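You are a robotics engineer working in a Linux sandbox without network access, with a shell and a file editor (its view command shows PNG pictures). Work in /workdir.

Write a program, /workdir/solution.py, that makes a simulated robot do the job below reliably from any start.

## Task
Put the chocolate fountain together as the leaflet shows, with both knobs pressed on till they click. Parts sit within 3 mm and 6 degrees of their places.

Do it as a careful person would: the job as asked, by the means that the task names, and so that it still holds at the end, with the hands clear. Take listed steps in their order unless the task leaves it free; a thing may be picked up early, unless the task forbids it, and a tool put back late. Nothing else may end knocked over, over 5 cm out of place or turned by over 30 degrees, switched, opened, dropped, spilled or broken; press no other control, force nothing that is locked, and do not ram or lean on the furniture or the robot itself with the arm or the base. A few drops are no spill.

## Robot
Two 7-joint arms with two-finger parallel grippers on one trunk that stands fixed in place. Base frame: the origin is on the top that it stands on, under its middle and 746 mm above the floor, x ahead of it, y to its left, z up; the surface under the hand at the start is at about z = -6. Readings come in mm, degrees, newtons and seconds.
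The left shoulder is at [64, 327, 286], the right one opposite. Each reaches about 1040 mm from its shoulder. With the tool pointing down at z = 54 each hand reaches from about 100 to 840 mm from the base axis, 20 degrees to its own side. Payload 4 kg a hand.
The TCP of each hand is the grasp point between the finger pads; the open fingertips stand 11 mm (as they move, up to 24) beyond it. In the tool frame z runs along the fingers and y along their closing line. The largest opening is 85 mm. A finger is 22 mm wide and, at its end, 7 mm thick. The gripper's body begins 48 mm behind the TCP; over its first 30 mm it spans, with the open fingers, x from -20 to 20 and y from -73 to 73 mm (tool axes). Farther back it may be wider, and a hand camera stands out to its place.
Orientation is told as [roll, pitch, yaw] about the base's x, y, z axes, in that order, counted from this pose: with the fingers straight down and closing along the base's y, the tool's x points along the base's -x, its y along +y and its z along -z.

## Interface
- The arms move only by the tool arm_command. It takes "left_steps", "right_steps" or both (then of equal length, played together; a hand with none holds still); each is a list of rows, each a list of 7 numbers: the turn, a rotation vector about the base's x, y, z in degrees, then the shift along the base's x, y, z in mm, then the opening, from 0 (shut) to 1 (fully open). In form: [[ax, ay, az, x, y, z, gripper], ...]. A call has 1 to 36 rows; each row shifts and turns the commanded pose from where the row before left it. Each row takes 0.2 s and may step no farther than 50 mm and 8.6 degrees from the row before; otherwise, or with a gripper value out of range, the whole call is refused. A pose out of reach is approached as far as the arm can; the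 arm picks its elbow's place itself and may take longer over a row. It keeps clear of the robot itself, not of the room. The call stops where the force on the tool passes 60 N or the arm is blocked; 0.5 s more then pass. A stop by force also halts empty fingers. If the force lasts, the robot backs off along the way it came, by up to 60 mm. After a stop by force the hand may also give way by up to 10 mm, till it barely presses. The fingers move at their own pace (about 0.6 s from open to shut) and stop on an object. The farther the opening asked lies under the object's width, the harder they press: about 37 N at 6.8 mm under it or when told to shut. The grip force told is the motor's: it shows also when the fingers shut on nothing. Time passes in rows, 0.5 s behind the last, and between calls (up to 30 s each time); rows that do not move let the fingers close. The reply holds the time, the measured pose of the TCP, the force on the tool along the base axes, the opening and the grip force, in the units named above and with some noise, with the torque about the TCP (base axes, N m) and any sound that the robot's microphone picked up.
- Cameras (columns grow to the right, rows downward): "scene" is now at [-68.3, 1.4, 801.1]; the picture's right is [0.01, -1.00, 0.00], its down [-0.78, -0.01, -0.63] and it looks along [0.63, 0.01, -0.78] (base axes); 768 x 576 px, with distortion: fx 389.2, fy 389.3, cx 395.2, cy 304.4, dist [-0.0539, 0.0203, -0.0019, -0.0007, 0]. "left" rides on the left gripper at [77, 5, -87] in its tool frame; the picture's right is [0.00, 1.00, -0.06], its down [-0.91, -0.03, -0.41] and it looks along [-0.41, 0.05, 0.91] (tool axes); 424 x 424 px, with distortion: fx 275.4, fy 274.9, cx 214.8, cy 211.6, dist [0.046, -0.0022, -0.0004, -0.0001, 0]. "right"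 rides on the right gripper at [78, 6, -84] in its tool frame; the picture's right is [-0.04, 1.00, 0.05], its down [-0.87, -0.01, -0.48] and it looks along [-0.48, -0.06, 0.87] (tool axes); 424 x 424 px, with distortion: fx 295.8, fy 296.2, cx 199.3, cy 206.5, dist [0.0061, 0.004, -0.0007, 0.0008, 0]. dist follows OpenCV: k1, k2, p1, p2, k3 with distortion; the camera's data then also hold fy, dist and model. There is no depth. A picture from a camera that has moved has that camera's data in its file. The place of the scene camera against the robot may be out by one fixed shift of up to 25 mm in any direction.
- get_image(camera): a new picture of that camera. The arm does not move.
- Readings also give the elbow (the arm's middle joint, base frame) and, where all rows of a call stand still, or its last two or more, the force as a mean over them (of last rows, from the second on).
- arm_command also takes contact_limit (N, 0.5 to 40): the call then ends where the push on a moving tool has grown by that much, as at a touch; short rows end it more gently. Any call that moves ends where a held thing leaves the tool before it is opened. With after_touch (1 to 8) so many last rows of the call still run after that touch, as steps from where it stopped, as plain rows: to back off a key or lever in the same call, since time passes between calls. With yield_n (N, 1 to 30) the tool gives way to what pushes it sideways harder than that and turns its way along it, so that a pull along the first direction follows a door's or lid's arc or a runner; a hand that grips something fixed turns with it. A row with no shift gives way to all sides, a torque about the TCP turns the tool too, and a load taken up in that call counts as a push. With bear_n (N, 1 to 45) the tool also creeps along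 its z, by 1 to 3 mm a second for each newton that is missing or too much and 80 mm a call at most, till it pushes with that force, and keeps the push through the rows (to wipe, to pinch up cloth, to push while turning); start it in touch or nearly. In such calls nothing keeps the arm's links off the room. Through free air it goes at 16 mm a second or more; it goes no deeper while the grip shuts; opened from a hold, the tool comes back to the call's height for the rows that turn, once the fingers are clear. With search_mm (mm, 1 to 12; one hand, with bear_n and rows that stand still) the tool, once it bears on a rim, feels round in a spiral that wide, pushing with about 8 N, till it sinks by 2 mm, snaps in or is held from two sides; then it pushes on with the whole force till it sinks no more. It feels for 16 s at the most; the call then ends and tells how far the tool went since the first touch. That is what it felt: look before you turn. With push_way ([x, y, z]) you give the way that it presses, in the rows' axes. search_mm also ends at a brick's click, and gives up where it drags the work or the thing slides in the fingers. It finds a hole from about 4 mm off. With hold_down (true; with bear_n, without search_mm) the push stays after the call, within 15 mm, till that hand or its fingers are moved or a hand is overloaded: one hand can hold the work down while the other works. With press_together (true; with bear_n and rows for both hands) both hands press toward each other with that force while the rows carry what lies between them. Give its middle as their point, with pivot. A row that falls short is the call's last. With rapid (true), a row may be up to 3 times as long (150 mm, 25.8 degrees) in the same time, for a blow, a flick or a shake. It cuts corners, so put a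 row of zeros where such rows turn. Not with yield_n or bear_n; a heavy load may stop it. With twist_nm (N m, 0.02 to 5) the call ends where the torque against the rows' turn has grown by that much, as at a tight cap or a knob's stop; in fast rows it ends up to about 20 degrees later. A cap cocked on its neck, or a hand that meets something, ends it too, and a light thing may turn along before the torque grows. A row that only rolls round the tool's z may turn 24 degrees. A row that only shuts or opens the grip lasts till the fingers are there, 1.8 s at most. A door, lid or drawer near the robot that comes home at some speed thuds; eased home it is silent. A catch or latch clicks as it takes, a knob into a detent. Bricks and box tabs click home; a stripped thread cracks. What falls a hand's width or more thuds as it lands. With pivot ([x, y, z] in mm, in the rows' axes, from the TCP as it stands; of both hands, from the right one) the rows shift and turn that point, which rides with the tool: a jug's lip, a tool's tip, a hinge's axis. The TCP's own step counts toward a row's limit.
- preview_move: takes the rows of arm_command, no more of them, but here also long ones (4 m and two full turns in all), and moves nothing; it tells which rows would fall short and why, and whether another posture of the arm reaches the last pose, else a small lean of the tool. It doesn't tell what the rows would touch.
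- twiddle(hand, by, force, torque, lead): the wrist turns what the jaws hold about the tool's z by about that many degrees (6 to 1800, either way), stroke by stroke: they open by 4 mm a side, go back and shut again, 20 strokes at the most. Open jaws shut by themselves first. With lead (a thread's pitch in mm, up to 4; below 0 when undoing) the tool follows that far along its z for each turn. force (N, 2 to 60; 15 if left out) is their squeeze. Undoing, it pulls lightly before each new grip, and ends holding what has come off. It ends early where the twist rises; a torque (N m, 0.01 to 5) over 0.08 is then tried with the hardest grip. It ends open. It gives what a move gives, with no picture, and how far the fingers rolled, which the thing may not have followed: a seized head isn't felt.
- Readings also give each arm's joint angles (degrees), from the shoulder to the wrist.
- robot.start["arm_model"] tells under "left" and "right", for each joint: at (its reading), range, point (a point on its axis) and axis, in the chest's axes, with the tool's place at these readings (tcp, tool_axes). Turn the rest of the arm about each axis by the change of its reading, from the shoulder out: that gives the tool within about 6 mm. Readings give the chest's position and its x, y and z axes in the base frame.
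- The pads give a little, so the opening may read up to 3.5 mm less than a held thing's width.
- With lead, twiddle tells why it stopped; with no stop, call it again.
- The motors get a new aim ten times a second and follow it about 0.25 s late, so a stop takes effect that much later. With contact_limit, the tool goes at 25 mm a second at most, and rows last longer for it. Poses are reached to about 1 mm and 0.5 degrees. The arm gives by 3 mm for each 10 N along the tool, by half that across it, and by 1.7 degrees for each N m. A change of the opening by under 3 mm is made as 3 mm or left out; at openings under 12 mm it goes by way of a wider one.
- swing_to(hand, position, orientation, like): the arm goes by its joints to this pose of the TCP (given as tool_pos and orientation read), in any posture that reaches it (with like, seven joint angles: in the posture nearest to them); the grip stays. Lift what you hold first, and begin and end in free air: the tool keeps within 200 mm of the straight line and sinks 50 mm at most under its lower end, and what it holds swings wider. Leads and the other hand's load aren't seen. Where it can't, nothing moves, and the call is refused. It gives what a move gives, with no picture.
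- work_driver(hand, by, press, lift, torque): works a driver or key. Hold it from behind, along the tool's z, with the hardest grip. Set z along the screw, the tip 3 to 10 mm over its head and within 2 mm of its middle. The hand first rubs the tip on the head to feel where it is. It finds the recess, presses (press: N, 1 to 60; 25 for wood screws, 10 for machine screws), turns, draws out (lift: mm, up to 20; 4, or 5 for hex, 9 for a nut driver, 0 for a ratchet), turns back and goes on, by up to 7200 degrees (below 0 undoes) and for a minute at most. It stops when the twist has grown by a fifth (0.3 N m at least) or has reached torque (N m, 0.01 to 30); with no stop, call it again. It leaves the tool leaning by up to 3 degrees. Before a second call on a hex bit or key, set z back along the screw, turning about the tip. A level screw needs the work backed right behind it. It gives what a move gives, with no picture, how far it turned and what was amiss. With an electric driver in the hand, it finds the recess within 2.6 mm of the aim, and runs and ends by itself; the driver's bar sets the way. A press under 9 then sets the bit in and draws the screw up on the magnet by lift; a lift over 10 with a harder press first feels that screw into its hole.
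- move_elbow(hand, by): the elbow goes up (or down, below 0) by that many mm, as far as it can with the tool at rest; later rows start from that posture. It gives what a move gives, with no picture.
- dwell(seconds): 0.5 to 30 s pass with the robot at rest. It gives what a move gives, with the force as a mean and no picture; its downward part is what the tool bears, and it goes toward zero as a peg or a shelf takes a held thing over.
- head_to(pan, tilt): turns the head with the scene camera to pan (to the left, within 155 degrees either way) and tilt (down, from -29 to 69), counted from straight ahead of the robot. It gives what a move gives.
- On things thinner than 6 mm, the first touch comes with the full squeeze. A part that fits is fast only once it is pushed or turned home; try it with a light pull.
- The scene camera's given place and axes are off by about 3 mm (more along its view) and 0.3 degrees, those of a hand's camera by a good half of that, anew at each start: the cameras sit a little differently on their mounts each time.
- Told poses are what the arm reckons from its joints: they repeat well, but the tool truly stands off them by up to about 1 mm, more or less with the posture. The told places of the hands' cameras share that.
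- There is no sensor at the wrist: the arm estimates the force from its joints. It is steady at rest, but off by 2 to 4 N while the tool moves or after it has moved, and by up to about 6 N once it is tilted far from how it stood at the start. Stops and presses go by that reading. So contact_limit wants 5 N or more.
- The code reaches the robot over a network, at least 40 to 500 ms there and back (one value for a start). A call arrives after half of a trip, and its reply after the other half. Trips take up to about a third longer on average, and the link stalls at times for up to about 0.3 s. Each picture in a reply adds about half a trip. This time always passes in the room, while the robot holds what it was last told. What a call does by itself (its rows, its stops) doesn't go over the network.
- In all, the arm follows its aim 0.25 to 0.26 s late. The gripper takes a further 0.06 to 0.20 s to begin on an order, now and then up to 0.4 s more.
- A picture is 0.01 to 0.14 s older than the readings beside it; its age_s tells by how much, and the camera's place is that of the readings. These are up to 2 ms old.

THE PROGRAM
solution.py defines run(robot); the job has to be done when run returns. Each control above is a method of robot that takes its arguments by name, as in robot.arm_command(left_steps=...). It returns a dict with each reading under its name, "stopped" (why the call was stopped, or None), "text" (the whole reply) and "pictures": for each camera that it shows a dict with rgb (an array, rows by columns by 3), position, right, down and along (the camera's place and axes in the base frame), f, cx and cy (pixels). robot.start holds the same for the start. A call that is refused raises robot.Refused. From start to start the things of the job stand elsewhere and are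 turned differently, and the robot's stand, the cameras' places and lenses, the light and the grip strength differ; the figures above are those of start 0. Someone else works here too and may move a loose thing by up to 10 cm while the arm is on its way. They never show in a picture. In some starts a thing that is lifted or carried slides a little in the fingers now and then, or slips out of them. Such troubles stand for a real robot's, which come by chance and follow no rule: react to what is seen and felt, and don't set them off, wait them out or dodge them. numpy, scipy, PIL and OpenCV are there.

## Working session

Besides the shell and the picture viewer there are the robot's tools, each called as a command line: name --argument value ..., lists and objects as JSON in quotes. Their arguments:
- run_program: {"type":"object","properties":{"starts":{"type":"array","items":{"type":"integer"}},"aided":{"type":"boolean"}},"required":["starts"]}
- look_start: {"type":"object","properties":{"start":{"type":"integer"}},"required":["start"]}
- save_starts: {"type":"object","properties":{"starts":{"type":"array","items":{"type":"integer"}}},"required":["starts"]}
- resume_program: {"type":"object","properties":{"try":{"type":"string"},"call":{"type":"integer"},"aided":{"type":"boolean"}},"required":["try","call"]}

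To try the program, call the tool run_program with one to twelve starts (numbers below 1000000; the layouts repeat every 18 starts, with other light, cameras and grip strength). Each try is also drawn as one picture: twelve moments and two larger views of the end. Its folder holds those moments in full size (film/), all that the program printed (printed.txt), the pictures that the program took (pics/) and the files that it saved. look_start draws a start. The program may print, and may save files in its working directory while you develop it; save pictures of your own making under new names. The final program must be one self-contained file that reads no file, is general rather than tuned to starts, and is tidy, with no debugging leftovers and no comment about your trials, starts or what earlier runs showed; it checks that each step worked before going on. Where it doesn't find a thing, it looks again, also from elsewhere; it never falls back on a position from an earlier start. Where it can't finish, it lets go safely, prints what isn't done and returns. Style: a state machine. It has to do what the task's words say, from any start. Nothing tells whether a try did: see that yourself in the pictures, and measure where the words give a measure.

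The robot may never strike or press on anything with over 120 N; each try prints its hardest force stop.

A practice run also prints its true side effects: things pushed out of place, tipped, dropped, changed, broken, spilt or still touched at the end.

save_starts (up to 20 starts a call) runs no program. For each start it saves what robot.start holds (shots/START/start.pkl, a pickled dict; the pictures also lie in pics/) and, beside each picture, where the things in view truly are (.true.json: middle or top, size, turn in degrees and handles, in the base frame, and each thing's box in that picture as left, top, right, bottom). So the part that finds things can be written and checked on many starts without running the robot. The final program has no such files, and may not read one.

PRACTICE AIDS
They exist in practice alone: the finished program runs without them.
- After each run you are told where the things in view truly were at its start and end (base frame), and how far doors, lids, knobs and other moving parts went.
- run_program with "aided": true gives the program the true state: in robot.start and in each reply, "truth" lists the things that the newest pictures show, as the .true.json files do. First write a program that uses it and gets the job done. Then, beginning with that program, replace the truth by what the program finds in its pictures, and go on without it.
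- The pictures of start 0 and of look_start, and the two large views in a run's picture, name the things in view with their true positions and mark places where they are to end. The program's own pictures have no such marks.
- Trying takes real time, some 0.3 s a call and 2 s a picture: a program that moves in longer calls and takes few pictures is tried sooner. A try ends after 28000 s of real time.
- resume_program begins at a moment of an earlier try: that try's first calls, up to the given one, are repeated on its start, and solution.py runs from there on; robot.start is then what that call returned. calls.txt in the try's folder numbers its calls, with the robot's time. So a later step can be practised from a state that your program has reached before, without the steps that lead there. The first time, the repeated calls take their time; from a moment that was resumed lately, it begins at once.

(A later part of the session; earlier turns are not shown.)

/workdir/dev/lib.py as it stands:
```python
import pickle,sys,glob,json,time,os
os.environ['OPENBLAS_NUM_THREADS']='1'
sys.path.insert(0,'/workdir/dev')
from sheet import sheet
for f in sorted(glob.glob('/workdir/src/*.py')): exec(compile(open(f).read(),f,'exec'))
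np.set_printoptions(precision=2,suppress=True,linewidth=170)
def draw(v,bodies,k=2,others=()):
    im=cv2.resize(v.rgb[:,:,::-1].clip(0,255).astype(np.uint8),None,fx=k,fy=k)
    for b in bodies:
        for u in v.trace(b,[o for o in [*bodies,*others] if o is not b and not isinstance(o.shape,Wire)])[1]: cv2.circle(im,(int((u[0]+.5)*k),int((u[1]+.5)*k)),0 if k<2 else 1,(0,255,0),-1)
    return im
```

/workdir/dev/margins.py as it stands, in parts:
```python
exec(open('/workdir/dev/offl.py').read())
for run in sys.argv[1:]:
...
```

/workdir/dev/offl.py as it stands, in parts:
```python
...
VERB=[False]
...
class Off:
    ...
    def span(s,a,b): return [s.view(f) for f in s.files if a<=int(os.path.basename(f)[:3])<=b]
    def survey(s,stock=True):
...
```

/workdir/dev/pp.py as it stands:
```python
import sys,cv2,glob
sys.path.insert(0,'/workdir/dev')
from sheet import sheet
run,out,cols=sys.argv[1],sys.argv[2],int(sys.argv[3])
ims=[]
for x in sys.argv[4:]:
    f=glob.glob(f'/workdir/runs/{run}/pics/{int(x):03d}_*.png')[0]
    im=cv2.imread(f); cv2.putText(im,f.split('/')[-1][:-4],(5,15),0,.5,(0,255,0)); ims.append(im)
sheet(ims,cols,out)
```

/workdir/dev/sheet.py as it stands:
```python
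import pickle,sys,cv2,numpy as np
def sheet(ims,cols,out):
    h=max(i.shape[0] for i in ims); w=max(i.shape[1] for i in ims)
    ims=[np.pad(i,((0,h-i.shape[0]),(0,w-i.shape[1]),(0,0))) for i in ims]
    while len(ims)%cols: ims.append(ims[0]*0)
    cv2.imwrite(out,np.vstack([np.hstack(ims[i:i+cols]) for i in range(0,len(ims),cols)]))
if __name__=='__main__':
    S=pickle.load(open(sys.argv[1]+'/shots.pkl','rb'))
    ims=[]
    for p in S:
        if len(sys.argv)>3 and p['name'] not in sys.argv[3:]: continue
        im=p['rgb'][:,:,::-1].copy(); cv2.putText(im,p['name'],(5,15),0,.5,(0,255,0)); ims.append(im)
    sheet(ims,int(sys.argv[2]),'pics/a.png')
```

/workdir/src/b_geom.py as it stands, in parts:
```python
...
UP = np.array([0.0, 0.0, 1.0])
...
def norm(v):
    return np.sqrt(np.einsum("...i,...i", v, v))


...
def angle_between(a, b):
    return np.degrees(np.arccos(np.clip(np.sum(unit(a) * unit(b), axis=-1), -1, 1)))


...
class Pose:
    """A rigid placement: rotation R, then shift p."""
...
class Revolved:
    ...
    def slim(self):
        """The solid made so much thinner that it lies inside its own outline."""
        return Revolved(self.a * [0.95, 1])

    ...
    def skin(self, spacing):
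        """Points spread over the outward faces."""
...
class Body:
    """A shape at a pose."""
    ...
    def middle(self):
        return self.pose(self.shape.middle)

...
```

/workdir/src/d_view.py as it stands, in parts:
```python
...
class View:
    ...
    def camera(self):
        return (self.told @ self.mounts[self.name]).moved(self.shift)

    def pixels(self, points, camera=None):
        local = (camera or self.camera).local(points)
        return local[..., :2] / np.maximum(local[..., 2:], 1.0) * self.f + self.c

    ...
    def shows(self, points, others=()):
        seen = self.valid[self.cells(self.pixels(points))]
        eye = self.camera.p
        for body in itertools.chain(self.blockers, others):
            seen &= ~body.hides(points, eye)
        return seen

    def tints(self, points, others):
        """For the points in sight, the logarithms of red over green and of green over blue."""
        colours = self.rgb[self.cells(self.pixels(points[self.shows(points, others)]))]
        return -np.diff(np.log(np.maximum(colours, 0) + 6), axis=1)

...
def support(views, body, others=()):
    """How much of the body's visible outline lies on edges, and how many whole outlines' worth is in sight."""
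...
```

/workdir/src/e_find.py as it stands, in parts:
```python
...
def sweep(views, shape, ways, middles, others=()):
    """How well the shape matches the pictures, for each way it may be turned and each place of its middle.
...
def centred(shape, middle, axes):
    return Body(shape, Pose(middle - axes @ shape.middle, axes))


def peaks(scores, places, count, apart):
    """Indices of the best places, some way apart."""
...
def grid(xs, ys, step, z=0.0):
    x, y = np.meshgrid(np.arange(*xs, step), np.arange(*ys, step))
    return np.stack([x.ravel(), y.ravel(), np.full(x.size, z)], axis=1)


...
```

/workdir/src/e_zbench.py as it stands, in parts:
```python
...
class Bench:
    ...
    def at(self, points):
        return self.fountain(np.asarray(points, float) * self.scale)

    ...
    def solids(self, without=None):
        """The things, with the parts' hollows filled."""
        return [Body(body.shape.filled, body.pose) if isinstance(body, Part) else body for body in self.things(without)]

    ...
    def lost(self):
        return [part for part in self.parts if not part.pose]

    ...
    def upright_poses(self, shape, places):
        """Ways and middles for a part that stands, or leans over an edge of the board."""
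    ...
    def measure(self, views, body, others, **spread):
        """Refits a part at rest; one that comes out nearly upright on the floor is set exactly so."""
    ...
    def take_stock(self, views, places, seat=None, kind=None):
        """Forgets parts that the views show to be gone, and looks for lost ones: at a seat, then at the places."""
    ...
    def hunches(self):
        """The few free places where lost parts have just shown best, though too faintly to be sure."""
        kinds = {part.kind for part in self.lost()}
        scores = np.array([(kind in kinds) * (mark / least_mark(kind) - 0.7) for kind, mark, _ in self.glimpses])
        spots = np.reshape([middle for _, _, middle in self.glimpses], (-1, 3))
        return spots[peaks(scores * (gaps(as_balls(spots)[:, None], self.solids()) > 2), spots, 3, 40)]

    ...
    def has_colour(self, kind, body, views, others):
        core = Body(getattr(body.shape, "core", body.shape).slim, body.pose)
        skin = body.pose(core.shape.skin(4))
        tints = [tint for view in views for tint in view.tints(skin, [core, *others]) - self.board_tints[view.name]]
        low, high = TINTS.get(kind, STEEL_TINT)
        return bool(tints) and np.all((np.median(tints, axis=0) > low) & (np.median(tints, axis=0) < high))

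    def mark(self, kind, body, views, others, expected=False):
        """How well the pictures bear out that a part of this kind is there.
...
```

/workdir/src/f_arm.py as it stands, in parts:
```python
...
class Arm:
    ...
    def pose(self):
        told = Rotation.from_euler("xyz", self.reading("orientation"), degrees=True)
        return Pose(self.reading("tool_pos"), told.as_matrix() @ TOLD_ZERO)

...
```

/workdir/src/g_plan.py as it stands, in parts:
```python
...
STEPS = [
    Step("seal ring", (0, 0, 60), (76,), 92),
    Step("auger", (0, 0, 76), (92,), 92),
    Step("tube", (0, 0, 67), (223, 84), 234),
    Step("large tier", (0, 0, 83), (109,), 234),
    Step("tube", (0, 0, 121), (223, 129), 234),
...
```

run_program --starts '[115,116,117,118,119,120,121,122,123]'

```text
start 115: the program ran to its end; ended at 969 s after 479 calls; force stops 0; side effects: none; picture: runs/032_start115/film.png
truly, at the start (base frame, mm): seal ring middle [693.0, 352.0, 14.0]; auger middle [487.0, 217.0, 88.0], turned 29.0 degrees; tower tube middle [689.0, 59.0, 41.0], turned 1.0 degrees; large fountain tier middle [455.0, -215.0, 29.0], turned -93.0 degrees; tower tube middle [592.0, 213.0, 41.0], turned -35.0 degrees; medium fountain tier middle [658.0, -324.0, 29.0], turned 1.0 degrees; tower tube middle [536.0, 375.0, 41.0], turned 130.0 degrees; small fountain tier middle [664.0, -149.0, 29.0], turned -169.0 degrees; fountain crown middle [563.0, -355.0, 23.0], turned 5.0 degrees; heat knob middle [592.0, 354.0, 19.0], turned -12.0 degrees; motor knob middle [433.0, 377.0, 19.0], turned -111.0 degrees; chocolate fountain leaflet middle [259.0, 88.0, 134.0], turned 87.0 degrees; chocolate fountain base middle [529.0, 35.0, 55.0], turned 85.0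 degrees; fountain work board middle [547.0, 6.0, 11.0], turned 85.0 degrees
truly, at the end (base frame, mm): large fountain tier middle [526.0, -3.0, 110.0], turned -92.0 degrees; medium fountain tier middle [526.0, -2.0, 163.0], turned 25.0 degrees; tower tube middle [526.0, -2.0, 212.0], turned 80.0 degrees; small fountain tier middle [526.0, -2.0, 216.0], turned -150.0 degrees; fountain crown middle [526.0, -2.0, 248.0], turned 45.0 degrees; heat knob middle [508.0, 137.0, 59.0], turned -42.0 degrees; motor knob middle [567.0, 132.0, 59.0], turned -132.0 degrees
The fountain is put together, and both knobs have clicked.

start 116: the program ran to its end; ended at 1087 s after 478 calls; force stops 0; side effects: none; picture: runs/032_start116/film.png
truly, at the start (base frame, mm): seal ring middle [605.0, 397.0, 16.0]; auger middle [422.0, 257.0, 89.0], turned 70.0 degrees; tower tube middle [515.0, 277.0, 42.0], turned -77.0 degrees; large fountain tier middle [520.0, -178.0, 31.0], turned 105.0 degrees; tower tube middle [546.0, 333.0, 42.0], turned 83.0 degrees; medium fountain tier middle [710.0, -277.0, 31.0], turned 134.0 degrees; tower tube middle [408.0, 322.0, 42.0], turned -30.0 degrees; small fountain tier middle [682.0, -125.0, 31.0], turned 18.0 degrees; fountain crown middle [430.0, -330.0, 26.0], turned -177.0 degrees; heat knob middle [658.0, 100.0, 21.0], turned 99.0 degrees; motor knob middle [412.0, 393.0, 21.0], turned 101.0 degrees; chocolate fountain leaflet middle [254.0, -29.0, 130.0], turned 87.0 degrees; chocolate fountain base middle [531.0, 59.0, 57.0], turned 93.0 degrees; fountain work board middle [552.0, 34.0, 13.0], turned 93.0 degrees
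truly, at the end (base frame, mm): large fountain tier middle [534.0, 23.0, 111.0], turned 104.0 degrees; medium fountain tier middle [534.0, 23.0, 163.0], turned 175.0 degrees; tower tube middle [533.0, 23.0, 211.0], turned -124.0 degrees; small fountain tier middle [534.0, 23.0, 215.0], turned 38.0 degrees; fountain crown middle [534.0, 23.0, 246.0], turned -47.0 degrees; heat knob middle [497.0, 156.0, 60.0], turned 99.0 degrees; motor knob middle [555.0, 160.0, 60.0], turned 72.0 degrees
The fountain is put together, and both knobs have clicked.

start 117: the program ran to its end; ended at 984 s after 490 calls; force stops 0; side effects: none; picture: runs/032_start117/film.png
truly, at the start (base frame, mm): seal ring middle [634.0, 400.0, 15.0]; auger middle [470.0, 228.0, 89.0], turned 89.0 degrees; tower tube middle [674.0, 280.0, 42.0], turned -82.0 degrees; large fountain tier middle [427.0, -233.0, 30.0], turned 31.0 degrees; tower tube middle [717.0, 391.0, 42.0], turned 92.0 degrees; medium fountain tier middle [597.0, -372.0, 30.0], turned 128.0 degrees; tower tube middle [690.0, 72.0, 42.0], turned 65.0 degrees; small fountain tier middle [660.0, -232.0, 30.0], turned -32.0 degrees; fountain crown middle [557.0, -161.0, 25.0], turned -39.0 degrees; heat knob middle [573.0, 338.0, 20.0], turned 24.0 degrees; motor knob middle [598.0, 296.0, 20.0], turned -48.0 degrees; chocolate fountain leaflet middle [239.0, -35.0, 124.0], turned 87.0 degrees; chocolate fountain base middle [528.0, 41.0, 57.0], turned 83.0 degrees; fountain work board middle [544.0, 12.0, 13.0], turned 83.0 degrees
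truly, at the end (base frame, mm): large fountain tier middle [524.0, 5.0, 112.0], turned 31.0 degrees; tower tube middle [523.0, 5.0, 214.0], turned 52.0 degrees; medium fountain tier middle [524.0, 5.0, 165.0], turned 148.0 degrees; small fountain tier middle [524.0, 5.0, 218.0], turned -29.0 degrees; fountain crown middle [523.0, 5.0, 250.0], turned -19.0 degrees; heat knob middle [511.0, 145.0, 60.0], turned 4.0 degrees; motor knob middle [569.0, 138.0, 60.0], turned -68.0 degrees
The fountain is put together, and both knobs have clicked.

start 118: the program ran to its end; ended at 1232 s after 502 calls; force stops 0; side effects: none; picture: runs/032_start118/film.png
truly, at the start (base frame, mm): seal ring middle [553.0, 242.0, 13.0]; auger middle [445.0, 132.0, 85.0], turned 150.0 degrees; tower tube middle [448.0, 226.0, 39.0], turned 55.0 degrees; large fountain tier middle [472.0, -315.0, 28.0], turned 112.0 degrees; tower tube middle [612.0, 144.0, 39.0], turned -70.0 degrees; medium fountain tier middle [610.0, -486.0, 28.0], turned 54.0 degrees; tower tube middle [669.0, 187.0, 39.0], turned -63.0 degrees; small fountain tier middle [666.0, -305.0, 28.0], turned 152.0 degrees; fountain crown middle [410.0, -473.0, 22.0], turned 28.0 degrees; heat knob middle [697.0, 262.0, 18.0], turned -98.0 degrees; motor knob middle [645.0, 270.0, 18.0], turned -98.0 degrees; chocolate fountain leaflet middle [271.0, -182.0, 126.0], turned 85.0 degrees; chocolate fountain base middle [533.0, -82.0, 53.0], turned 87.0 degrees; fountain work board middle [551.0, -109.0, 10.0], turned 87.0 degrees
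truly, at the end (base frame, mm): tower tube middle [531.0, -118.0, 207.0], turned 24.0 degrees; large fountain tier middle [531.0, -118.0, 107.0], turned 102.0 degrees; medium fountain tier middle [531.0, -118.0, 159.0], turned 113.0 degrees; small fountain tier middle [531.0, -117.0, 211.0], turned 172.0 degrees; fountain crown middle [531.0, -118.0, 242.0], turned 78.0 degrees; heat knob middle [510.0, 18.0, 57.0], turned -121.0 degrees; motor knob middle [567.0, 15.0, 57.0], turned -129.0 degrees; chocolate fountain leaflet middle [271.0, -182.0, 126.0], turned 85.0 degrees
The fountain is put together, and both knobs have clicked.

start 119: the program ran to its end; ended at 2049 s after 793 calls; force stops 0; side effects: none; picture: runs/032_start119/film.png
truly, at the start (base frame, mm): seal ring middle [451.0, 208.0, 11.0]; auger middle [488.0, 126.0, 86.0], turned 6.0 degrees; tower tube middle [723.0, -2.0, 41.0], turned 161.0 degrees; large fountain tier middle [532.0, -303.0, 30.0], turned 174.0 degrees; tower tube middle [622.0, 180.0, 41.0], turned 94.0 degrees; medium fountain tier middle [608.0, -418.0, 30.0], turned 54.0 degrees; tower tube middle [733.0, 271.0, 41.0], turned -31.0 degrees; small fountain tier middle [752.0, -255.0, 25.0], turned 15.0 degrees; fountain crown middle [479.0, -419.0, 24.0], turned -88.0 degrees; heat knob middle [506.0, 305.0, 20.0], turned -88.0 degrees; motor knob middle [715.0, -181.0, 20.0], turned 148.0 degrees; chocolate fountain leaflet middle [305.0, -140.0, 135.0], turned 90.0 degrees; chocolate fountain base middle [575.0, -48.0, 55.0], turned 89.0 degrees; fountain work board middle [594.0, -74.0, 12.0], turned 89.0 degrees
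truly, at the end (base frame, mm): large fountain tier middle [575.0, -83.0, 108.0], turned 175.0 degrees; tower tube middle [575.0, -83.0, 207.0], turned 74.0 degrees; medium fountain tier middle [575.0, -83.0, 160.0], turned 104.0 degrees; small fountain tier middle [574.0, -83.0, 211.0], turned 34.0 degrees; fountain crown middle [574.0, -83.0, 242.0], turned -48.0 degrees; heat knob middle [549.0, 50.0, 58.0], turned -118.0 degrees; chocolate fountain leaflet middle [305.0, -140.0, 135.0], turned 90.0 degrees
Not done: motor knob (the motor knob is nowhere to be seen, or cannot be taken).

start 120: the program ran to its end; ended at 1049 s after 468 calls; force stops 0; side effects: none; picture: runs/032_start120/film.png
truly, at the start (base frame, mm): seal ring middle [519.0, 320.0, 12.0]; auger middle [542.0, 190.0, 83.0], turned 50.0 degrees; tower tube middle [836.0, 317.0, 14.0], turned -89.0 degrees; large fountain tier middle [536.0, -228.0, 27.0], turned -6.0 degrees; tower tube middle [661.0, 291.0, 38.0], turned 37.0 degrees; medium fountain tier middle [575.0, -440.0, 27.0], turned 177.0 degrees; tower tube middle [596.0, 202.0, 38.0], turned -105.0 degrees; small fountain tier middle [708.0, -250.0, 27.0], turned -119.0 degrees; fountain crown middle [448.0, -388.0, 21.0], turned 16.0 degrees; heat knob middle [748.0, 267.0, 17.0], turned 94.0 degrees; motor knob middle [744.0, 88.0, 17.0], turned 86.0 degrees; chocolate fountain leaflet middle [313.0, 58.0, 127.0], turned 99.0 degrees; chocolate fountain base middle [592.0, -26.0, 52.0], turned 85.0 degrees; fountain work board middle [609.0, -54.0, 10.0], turned 85.0 degrees
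truly, at the end (base frame, mm): tower tube middle [589.0, -61.0, 203.0], turned -116.0 degrees; large fountain tier middle [590.0, -61.0, 105.0], turned -6.0 degrees; medium fountain tier middle [589.0, -61.0, 156.0], turned -163.0 degrees; small fountain tier middle [589.0, -61.0, 207.0], turned -104.0 degrees; fountain crown middle [589.0, -61.0, 238.0], turned 55.0 degrees; heat knob middle [574.0, 73.0, 55.0], turned 73.0 degrees; motor knob middle [630.0, 67.0, 55.0], turned 86.0 degrees
The fountain is put together, and both knobs have clicked.

start 121: the program ran to its end; ended at 1215 s after 540 calls; force stops 0; side effects: none; picture: runs/032_start121/film.png
truly, at the start (base frame, mm): seal ring middle [708.0, 244.0, 10.0]; auger middle [492.0, 142.0, 80.0], turned 1.0 degrees; tower tube middle [615.0, 250.0, 35.0], turned -93.0 degrees; large fountain tier middle [552.0, -239.0, 24.0], turned -24.0 degrees; tower tube middle [610.0, 346.0, 35.0], turned -39.0 degrees; medium fountain tier middle [733.0, -351.0, 24.0], turned -176.0 degrees; tower tube middle [673.0, 346.0, 35.0], turned -144.0 degrees; small fountain tier middle [751.0, -224.0, 24.0], turned -161.0 degrees; fountain crown middle [565.0, -377.0, 19.0], turned -112.0 degrees; heat knob middle [541.0, 319.0, 15.0], turned 129.0 degrees; motor knob middle [574.0, 283.0, 15.0], turned -54.0 degrees; chocolate fountain leaflet middle [302.0, 10.0, 121.0], turned 97.0 degrees; chocolate fountain base middle [589.0, -20.0, 49.0], turned 93.0 degrees; fountain work board middle [609.0, -44.0, 7.0], turned 93.0 degrees
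truly, at the end (base frame, mm): large fountain tier middle [592.0, -55.0, 102.0], turned -34.0 degrees; tower tube middle [591.0, -55.0, 199.0], turned 146.0 degrees; medium fountain tier middle [592.0, -55.0, 152.0], turned -145.0 degrees; small fountain tier middle [591.0, -55.0, 202.0], turned -137.0 degrees; fountain crown middle [591.0, -55.0, 233.0], turned -82.0 degrees; heat knob middle [556.0, 74.0, 53.0], turned 99.0 degrees; motor knob middle [612.0, 77.0, 53.0], turned -74.0 degrees
The fountain is put together, and both knobs have clicked.

start 122: the program ran to its end; ended at 1668 s after 679 calls; force stops 0; side effects: none; picture: runs/032_start122/film.png
truly, at the start (base frame, mm): seal ring middle [780.0, 9.0, 7.0]; auger middle [566.0, 162.0, 81.0], turned 139.0 degrees; tower tube middle [679.0, -105.0, 34.0], turned 178.0 degrees; large fountain tier middle [343.0, -154.0, 23.0], turned -35.0 degrees; tower tube middle [702.0, 306.0, 34.0], turned 36.0 degrees; medium fountain tier middle [347.0, -414.0, 23.0], turned -160.0 degrees; tower tube middle [730.0, 236.0, 34.0], turned -14.0 degrees; small fountain tier middle [577.0, -275.0, 19.0], turned -106.0 degrees; fountain crown middle [428.0, -295.0, 18.0], turned 62.0 degrees; heat knob middle [822.0, 140.0, 13.0], turned 124.0 degrees; motor knob middle [545.0, 171.0, 13.0], turned 19.0 degrees; chocolate fountain leaflet middle [341.0, 165.0, 128.0], turned 58.0 degrees; chocolate fountain base middle [532.0, -37.0, 49.0], turned 52.0 degrees; fountain work board middle [531.0, -69.0, 6.0], turned 52.0 degrees
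truly, at the end (base frame, mm): large fountain tier middle [510.0, -65.0, 103.0], turned -36.0 degrees; tower tube middle [510.0, -65.0, 202.0], turned -15.0 degrees; medium fountain tier middle [511.0, -66.0, 154.0], turned -60.0 degrees; small fountain tier middle [510.0, -64.0, 206.0], turned -67.0 degrees; fountain crown middle [510.0, -65.0, 237.0], turned 82.0 degrees; heat knob middle [571.0, 58.0, 52.0], turned 114.0 degrees; motor knob middle [616.0, 22.0, 52.0], turned 10.0 degrees; chocolate fountain leaflet middle [341.0, 165.0, 128.0], turned 58.0 degrees
The fountain is put together, and both knobs have clicked.

start 123: the program ran to its end; ended at 939 s after 440 calls; force stops 0; side effects: none; picture: runs/032_start123/film.png
truly, at the start (base frame, mm): seal ring middle [688.0, 214.0, 12.0]; auger middle [505.0, 228.0, 87.0], turned -25.0 degrees; tower tube middle [818.0, 275.0, 15.0], turned 90.0 degrees; large fountain tier middle [520.0, -251.0, 27.0], turned -106.0 degrees; tower tube middle [600.0, 216.0, 39.0], turned 6.0 degrees; medium fountain tier middle [663.0, -403.0, 27.0], turned 31.0 degrees; tower tube middle [612.0, 297.0, 39.0], turned 162.0 degrees; small fountain tier middle [687.0, -277.0, 27.0], turned -138.0 degrees; fountain crown middle [415.0, -282.0, 22.0], turned -127.0 degrees; heat knob middle [497.0, 350.0, 17.0], turned -162.0 degrees; motor knob middle [692.0, -133.0, 17.0], turned 1.0 degrees; chocolate fountain leaflet middle [319.0, 9.0, 120.0], turned 84.0 degrees; chocolate fountain base middle [564.0, -10.0, 54.0], turned 83.0 degrees; fountain work board middle [580.0, -40.0, 10.0], turned 83.0 degrees
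truly, at the end (base frame, mm): tower tube middle [560.0, -47.0, 213.0], turned 14.0 degrees; large fountain tier middle [560.0, -47.0, 110.0], turned -107.0 degrees; medium fountain tier middle [560.0, -48.0, 164.0], turned 61.0 degrees; small fountain tier middle [560.0, -47.0, 217.0], turned -118.0 degrees; fountain crown middle [560.0, -47.0, 250.0], turned -17.0 degrees; heat knob middle [547.0, 94.0, 58.0], turned 167.0 degrees; motor knob middle [606.0, 87.0, 58.0], turned 31.0 degrees
The fountain is put together, and both knobs have clicked.
```

```bash
cd /workdir; cmp solution.py final_022.py && echo same; for s in 115 116 117 118 119 120 121 122 123; do echo "== $s: $(ls runs/032_start$s/pics | grep -c png) pics; $(ls runs/032_start$s/pics | grep scene.png | tr '\n' ' ')"; done; for s in 119; do ls runs/032_start$s/pics | grep png | sed 's/.png//; s/_left/L/; s/_right/R/; s/_scene/_SCENE/' | tr '\n' ' '; echo; done
```

```text
same
== 115: 129 pics; 000_scene.png 009_scene.png 487_scene.png 
== 116: 130 pics; 000_scene.png 008_scene.png 284_scene.png 
== 117: 129 pics; 000_scene.png 009_scene.png 379_scene.png 
== 118: 139 pics; 000_scene.png 008_scene.png 288_scene.png 460_scene.png 
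== 119: 203 pics; 000_scene.png 008_scene.png 157_scene.png 569_scene.png 638_scene.png 714_scene.png 780_scene.png 850_scene.png 
== 120: 128 pics; 000_scene.png 010_scene.png 161_scene.png 
== 121: 144 pics; 000_scene.png 009_scene.png 303_scene.png 364_scene.png 432_scene.png 
== 122: 178 pics; 000_scene.png 008_scene.png 140_scene.png 206_scene.png 286_scene.png 538_scene.png 
== 123: 123 pics; 000_scene.png 007_scene.png 
000L 000R 000_SCENE 008_SCENE 011L 015L 019L 021L 024L 026L 032L 037R 040R 044R 048R 055R 059R 062R 068R 072R 074R 085R 086L 089R 090L 135R 136L 143R 147R 149R 151R 153R 157_SCENE 161L 164L 166L 175L 176R 179L 180R 193L 194R 202R 205R 207R 220R 221L 224R 225L 234R 235L 244L 247L 250L 259L 260R 264L 265R 270L 271R 281L 282R 285R 288R 290R 298R 299L 302R 303L 313R 314L 317L 320L 322L 333L 334R 337L 338R 344L 345R 354L 355R 362R 365R 367R 375R 376L 379R 380L 390R 391L 398L 402L 404L 413L 414R 417L 418R 423L 424R 434L 435R 440R 443R 445R 455R 456L 459R 460L 469R 470L 477R 480R 482R 490R 491L 494R 495L 505R 506L 509L 512L 514L 521L 522R 525L 526R 534L 535R 553R 556R 560R 563R 567R 569_SCENE 574L 579L 584L 588L 592L 595L 599L 602L 609R 611R 616R 619R 625R 627R 633R 635R 638_SCENE 643L 647L 651L 656L 661L 665L 668L 673L 679R 683R 688R 695R 701R 704R 709R 712R 714_SCENE 719L 724L 728L 730L 737L 739L 744L 746L 752R 756R 761R 763R 765R 768R 770R 776R 780_SCENE 785L 789L 791L 795L 799L 804L 807L 810L 814R 817R 822R 826R 833R 837R 842R 848R 850_SCENE 
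```

View /workdir/runs/032_start119/film.png

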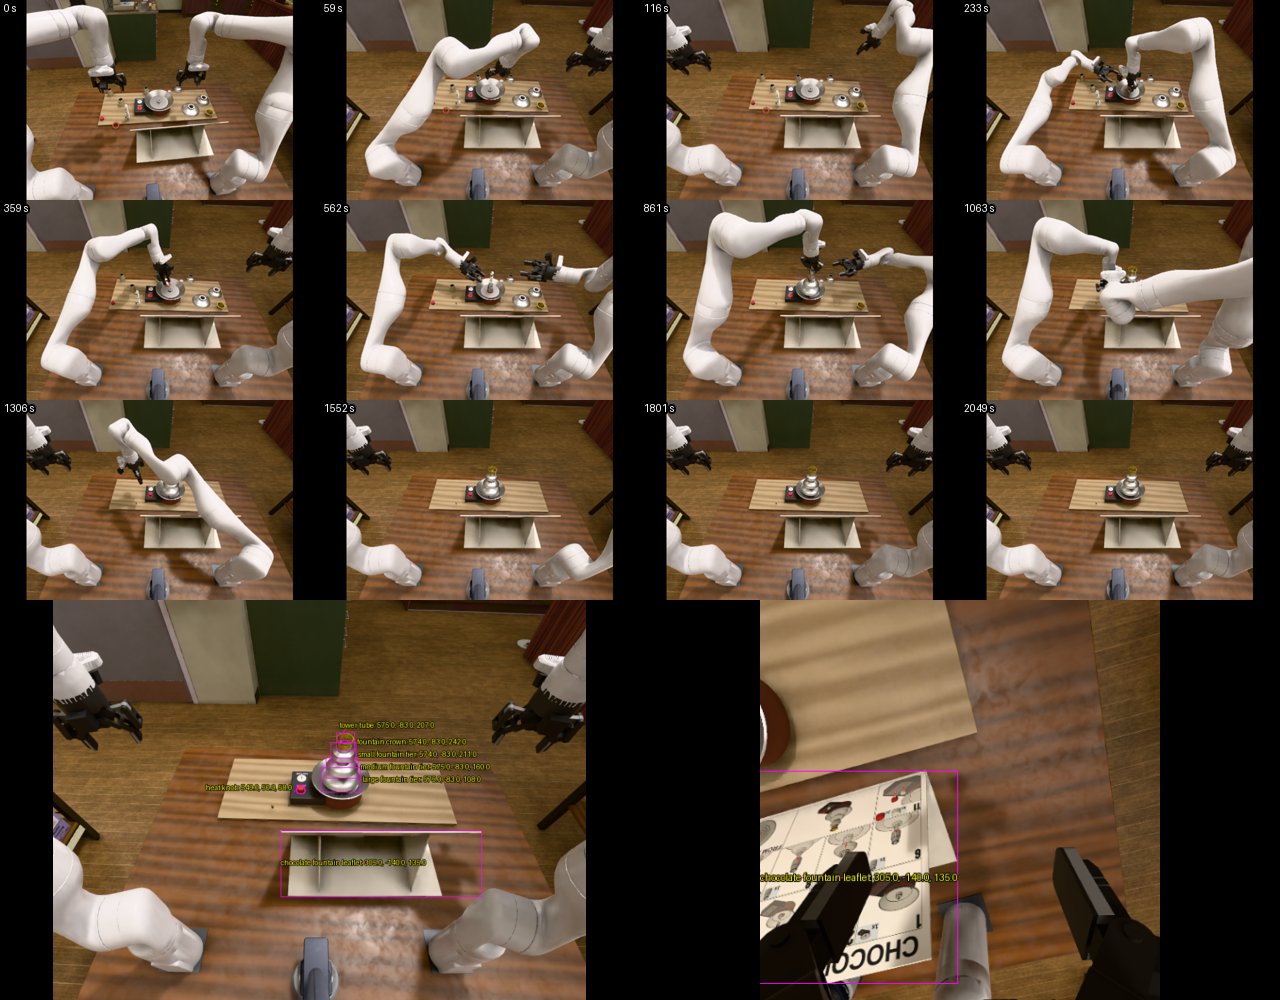

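```bash
cd /workdir; python3 dev/pp.py 032_start119 /tmp/s1.png 4 440 553 556 560 563 567 609 611 616 619 625 627
```

```text
(no output)
```

View /tmp/s1.png

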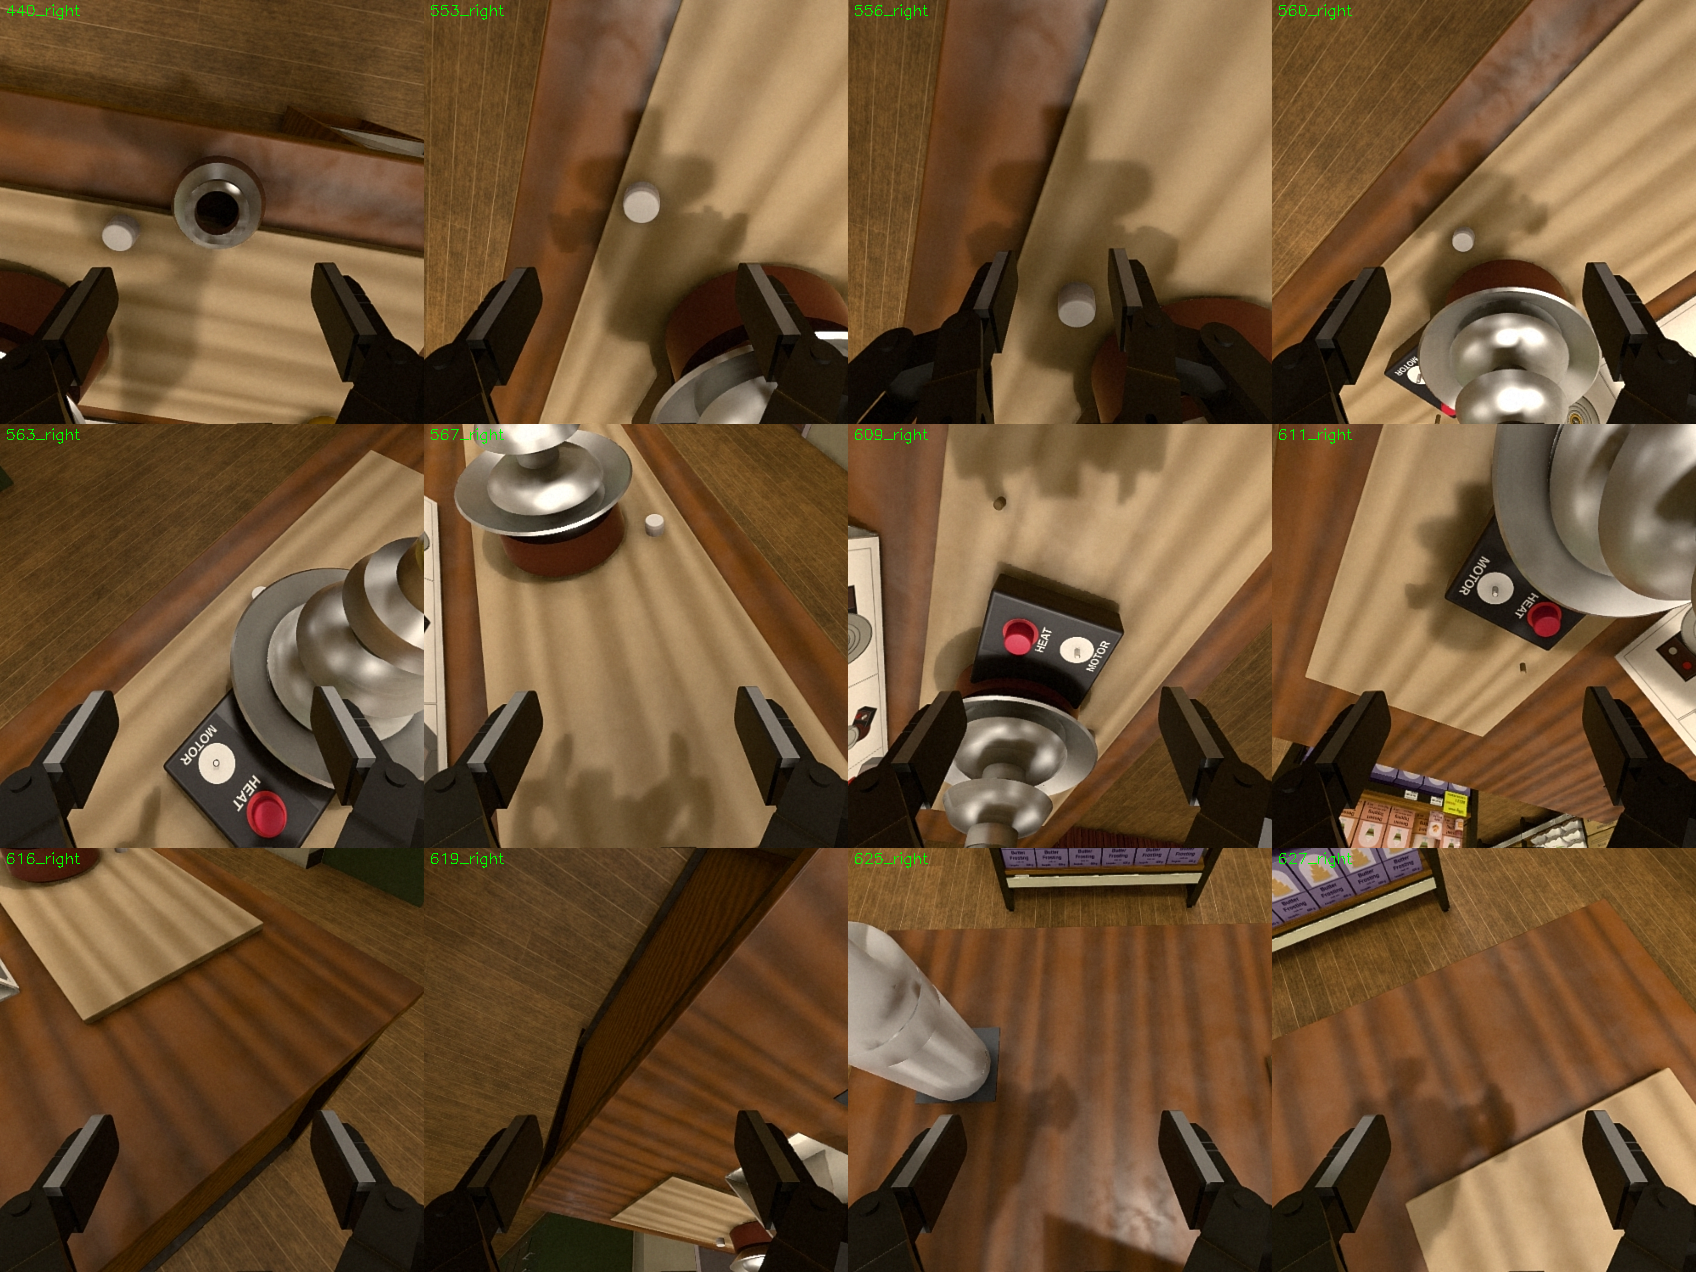

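save_starts --starts '[115,116,117,118,119,120,121,122,123]'

```text
shots/115: start.pkl, pics/000_scene.true.json, pics/000_right.true.json, pics/000_left.true.json
shots/116: start.pkl, pics/000_scene.true.json, pics/000_right.true.json, pics/000_left.true.json
shots/117: start.pkl, pics/000_scene.true.json, pics/000_right.true.json, pics/000_left.true.json
shots/118: start.pkl, pics/000_scene.true.json, pics/000_right.true.json, pics/000_left.true.json
shots/119: start.pkl, pics/000_scene.true.json, pics/000_right.true.json, pics/000_left.true.json
shots/120: start.pkl, pics/000_scene.true.json, pics/000_right.true.json, pics/000_left.true.json
shots/121: start.pkl, pics/000_scene.true.json, pics/000_right.true.json, pics/000_left.true.json
shots/122: start.pkl, pics/000_scene.true.json, pics/000_right.true.json, pics/000_left.true.json
shots/123: start.pkl, pics/000_scene.true.json, pics/000_right.true.json, pics/000_left.true.json
```

```bash
cd /workdir; cat > /tmp/t.py <<'E'
exec(open('/workdir/dev/offl.py').read())
o=Off('032_start119'); V=o.survey(False); b=o.job.bench; j=o.job
print(b.board_tints)
for i,st in enumerate(STEPS[:10]):
    p=[p for p in b.parts if p.kind==st.kind and not p.seated][0]; p.seated=True; p.pose=Pose(b.at(st.seat))
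k=b.lost()[0]; VERB[0]=True
vs=o.span(560,569); places=np.array([715,-181,20])+grid((-150,151),(-150,151),3)
b.take_stock(vs,places); print(b.hunches(),[(round(float(m),2),x.round()) for _,m,x in sorted(b.glimpses,key=lambda g:-g[1])][:5])
(ways,mid),*_=b.upright_poses(k.shape,places); oth=b.solids(k)
sc=sweep(vs,k.shape,ways,mid,oth)[0]
for i in peaks(sc,mid,8,14): print(mid[i],sc[i])
sc2=sweep([vs[0],vs[2]],k.shape,ways,mid,oth)[0]; true=centred(k.shape,mid[sc2.argmax()],np.eye(3)); print('true',true.middle,sc[sc2.argmax()])
ims=[]
for name,vs in (('local',vs),('s1',o.span(574,638)),('s2',o.span(643,714)),('s3',o.span(719,780)),('s4',o.span(785,850))):
    near=[v for v in vs if v.shows(true.middle[None],oth)[0]]
    m=b.measure(near,true,oth)
    if name=='local': true=m
    print(name,len(near),m.middle,angle_between(m.pose.axis,UP),b.has_colour(k.kind,m,near,oth),b.mark(k.kind,m,near,oth,True),[(v.name[0],round(float(support([v],m,oth)[0]),2),round(norm(v.camera.p-m.middle)),np.median(v.tints(m.pose(m.shape.slim.skin(4)),[Body(m.shape.slim,m.pose),*oth]),axis=0)-b.board_tints[v.name]) for v in near])
    for v in near[:4]:
        u=v.pixels(m.middle).astype(int)*4; im=np.pad(draw(v,[m],4),((100,100),(100,100),(0,0))); ims.append(im[u[1]:u[1]+200,u[0]:u[0]+200])
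    while len(ims)%4: ims.append(ims[0]*0)
sheet(ims,4,'/tmp/s1.png')
E
time python3 /tmp/t.py
```

```text
{'scene': array([0.21, 0.29], dtype=float32), 'left': array([0.07, 0.3 ], dtype=float32), 'right': array([0.2 , 0.35], dtype=float32)}
    locate motor knob upright_poses 0.69 [ 687.62 -126.4    20.2 ] 0.0
[] [(0.69, array([ 688., -126.,   20.])), (0.14, array([ 618., -110.,   77.])), (0.14, array([ 632., -140.,   93.])), (0.14, array([ 610., -154.,   92.])), (0.07, array([ 623., -132.,   82.]))]
[ 688.  -127.    20.2] 0.7601143887039299
[ 610.   -154.     91.32] 0.3075408641542622
[ 619.   -112.     76.84] 0.2778570374335556
[ 634.   -139.     93.38] 0.2563284831903163
[ 622.   -130.     80.86] 0.23907012871433259
[ 634.  -163.    20.2] 0.23303403230745168
[820.   -91.     6.94] 0.23017831913910342
[ 643.   -127.     93.16] 0.22952445875382493
true [ 688.  -127.    20.2] 0.7601143887039299
local 2 [ 687.62 -126.4    20.2 ] 0.0 True 0.6864569403175128 [('r', 0.77, 330, array([-0.08, -0.17], dtype=float32)), ('r', 0.7, 399, array([-0.08, -0.18], dtype=float32))]
s1 2 [ 687.28 -125.11   20.2 ] 0.0 True 0.670642821003793 [('l', 0.77, 321, array([-0.08, -0.16], dtype=float32)), ('r', 0.71, 431, array([-0.1 , -0.21], dtype=float32))]
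s2 4 [ 687.91 -126.4    20.2 ] 0.0 True 0.6383123737779385 [('l', 0.65, 428, array([-0.05, -0.12], dtype=float32)), ('r', 0.64, 288, array([-0. , -0.1], dtype=float32)), ('r', 0.63, 729, array([-0.07, -0.15], dtype=float32)), ('r', 0.72, 356, array([-0.09, -0.19], dtype=float32))]
s3 5 [ 687.74 -126.73   20.2 ] 0.0 True 0.6290130770793633 [('l', 0.37, 421, array([-0.04, -0.1 ], dtype=float32)), ('l', 0.73, 385, array([-0.07, -0.21], dtype=float32)), ('r', 0.72, 296, array([-0.08, -0.17], dtype=float32)), ('r', 0.65, 575, array([-0.06, -0.17], dtype=float32)), ('r', 0.71, 336, array([-0.07, -0.17], dtype=float32))]
s4 4 [ 688.06 -126.45   20.2 ] 0.0 True 0.6474453474495732 [('l', 0.67, 431, array([-0.04, -0.11], dtype=float32)), ('r', 0.72, 295, array([-0.09, -0.19], dtype=float32)), ('r', 0.59, 714, array([-0.07, -0.17], dtype=float32)), ('r', 0.71, 457, array([-0.08, -0.19], dtype=float32))]
real	0m11.209s
user	0m10.871s
sys	0m0.422s
```

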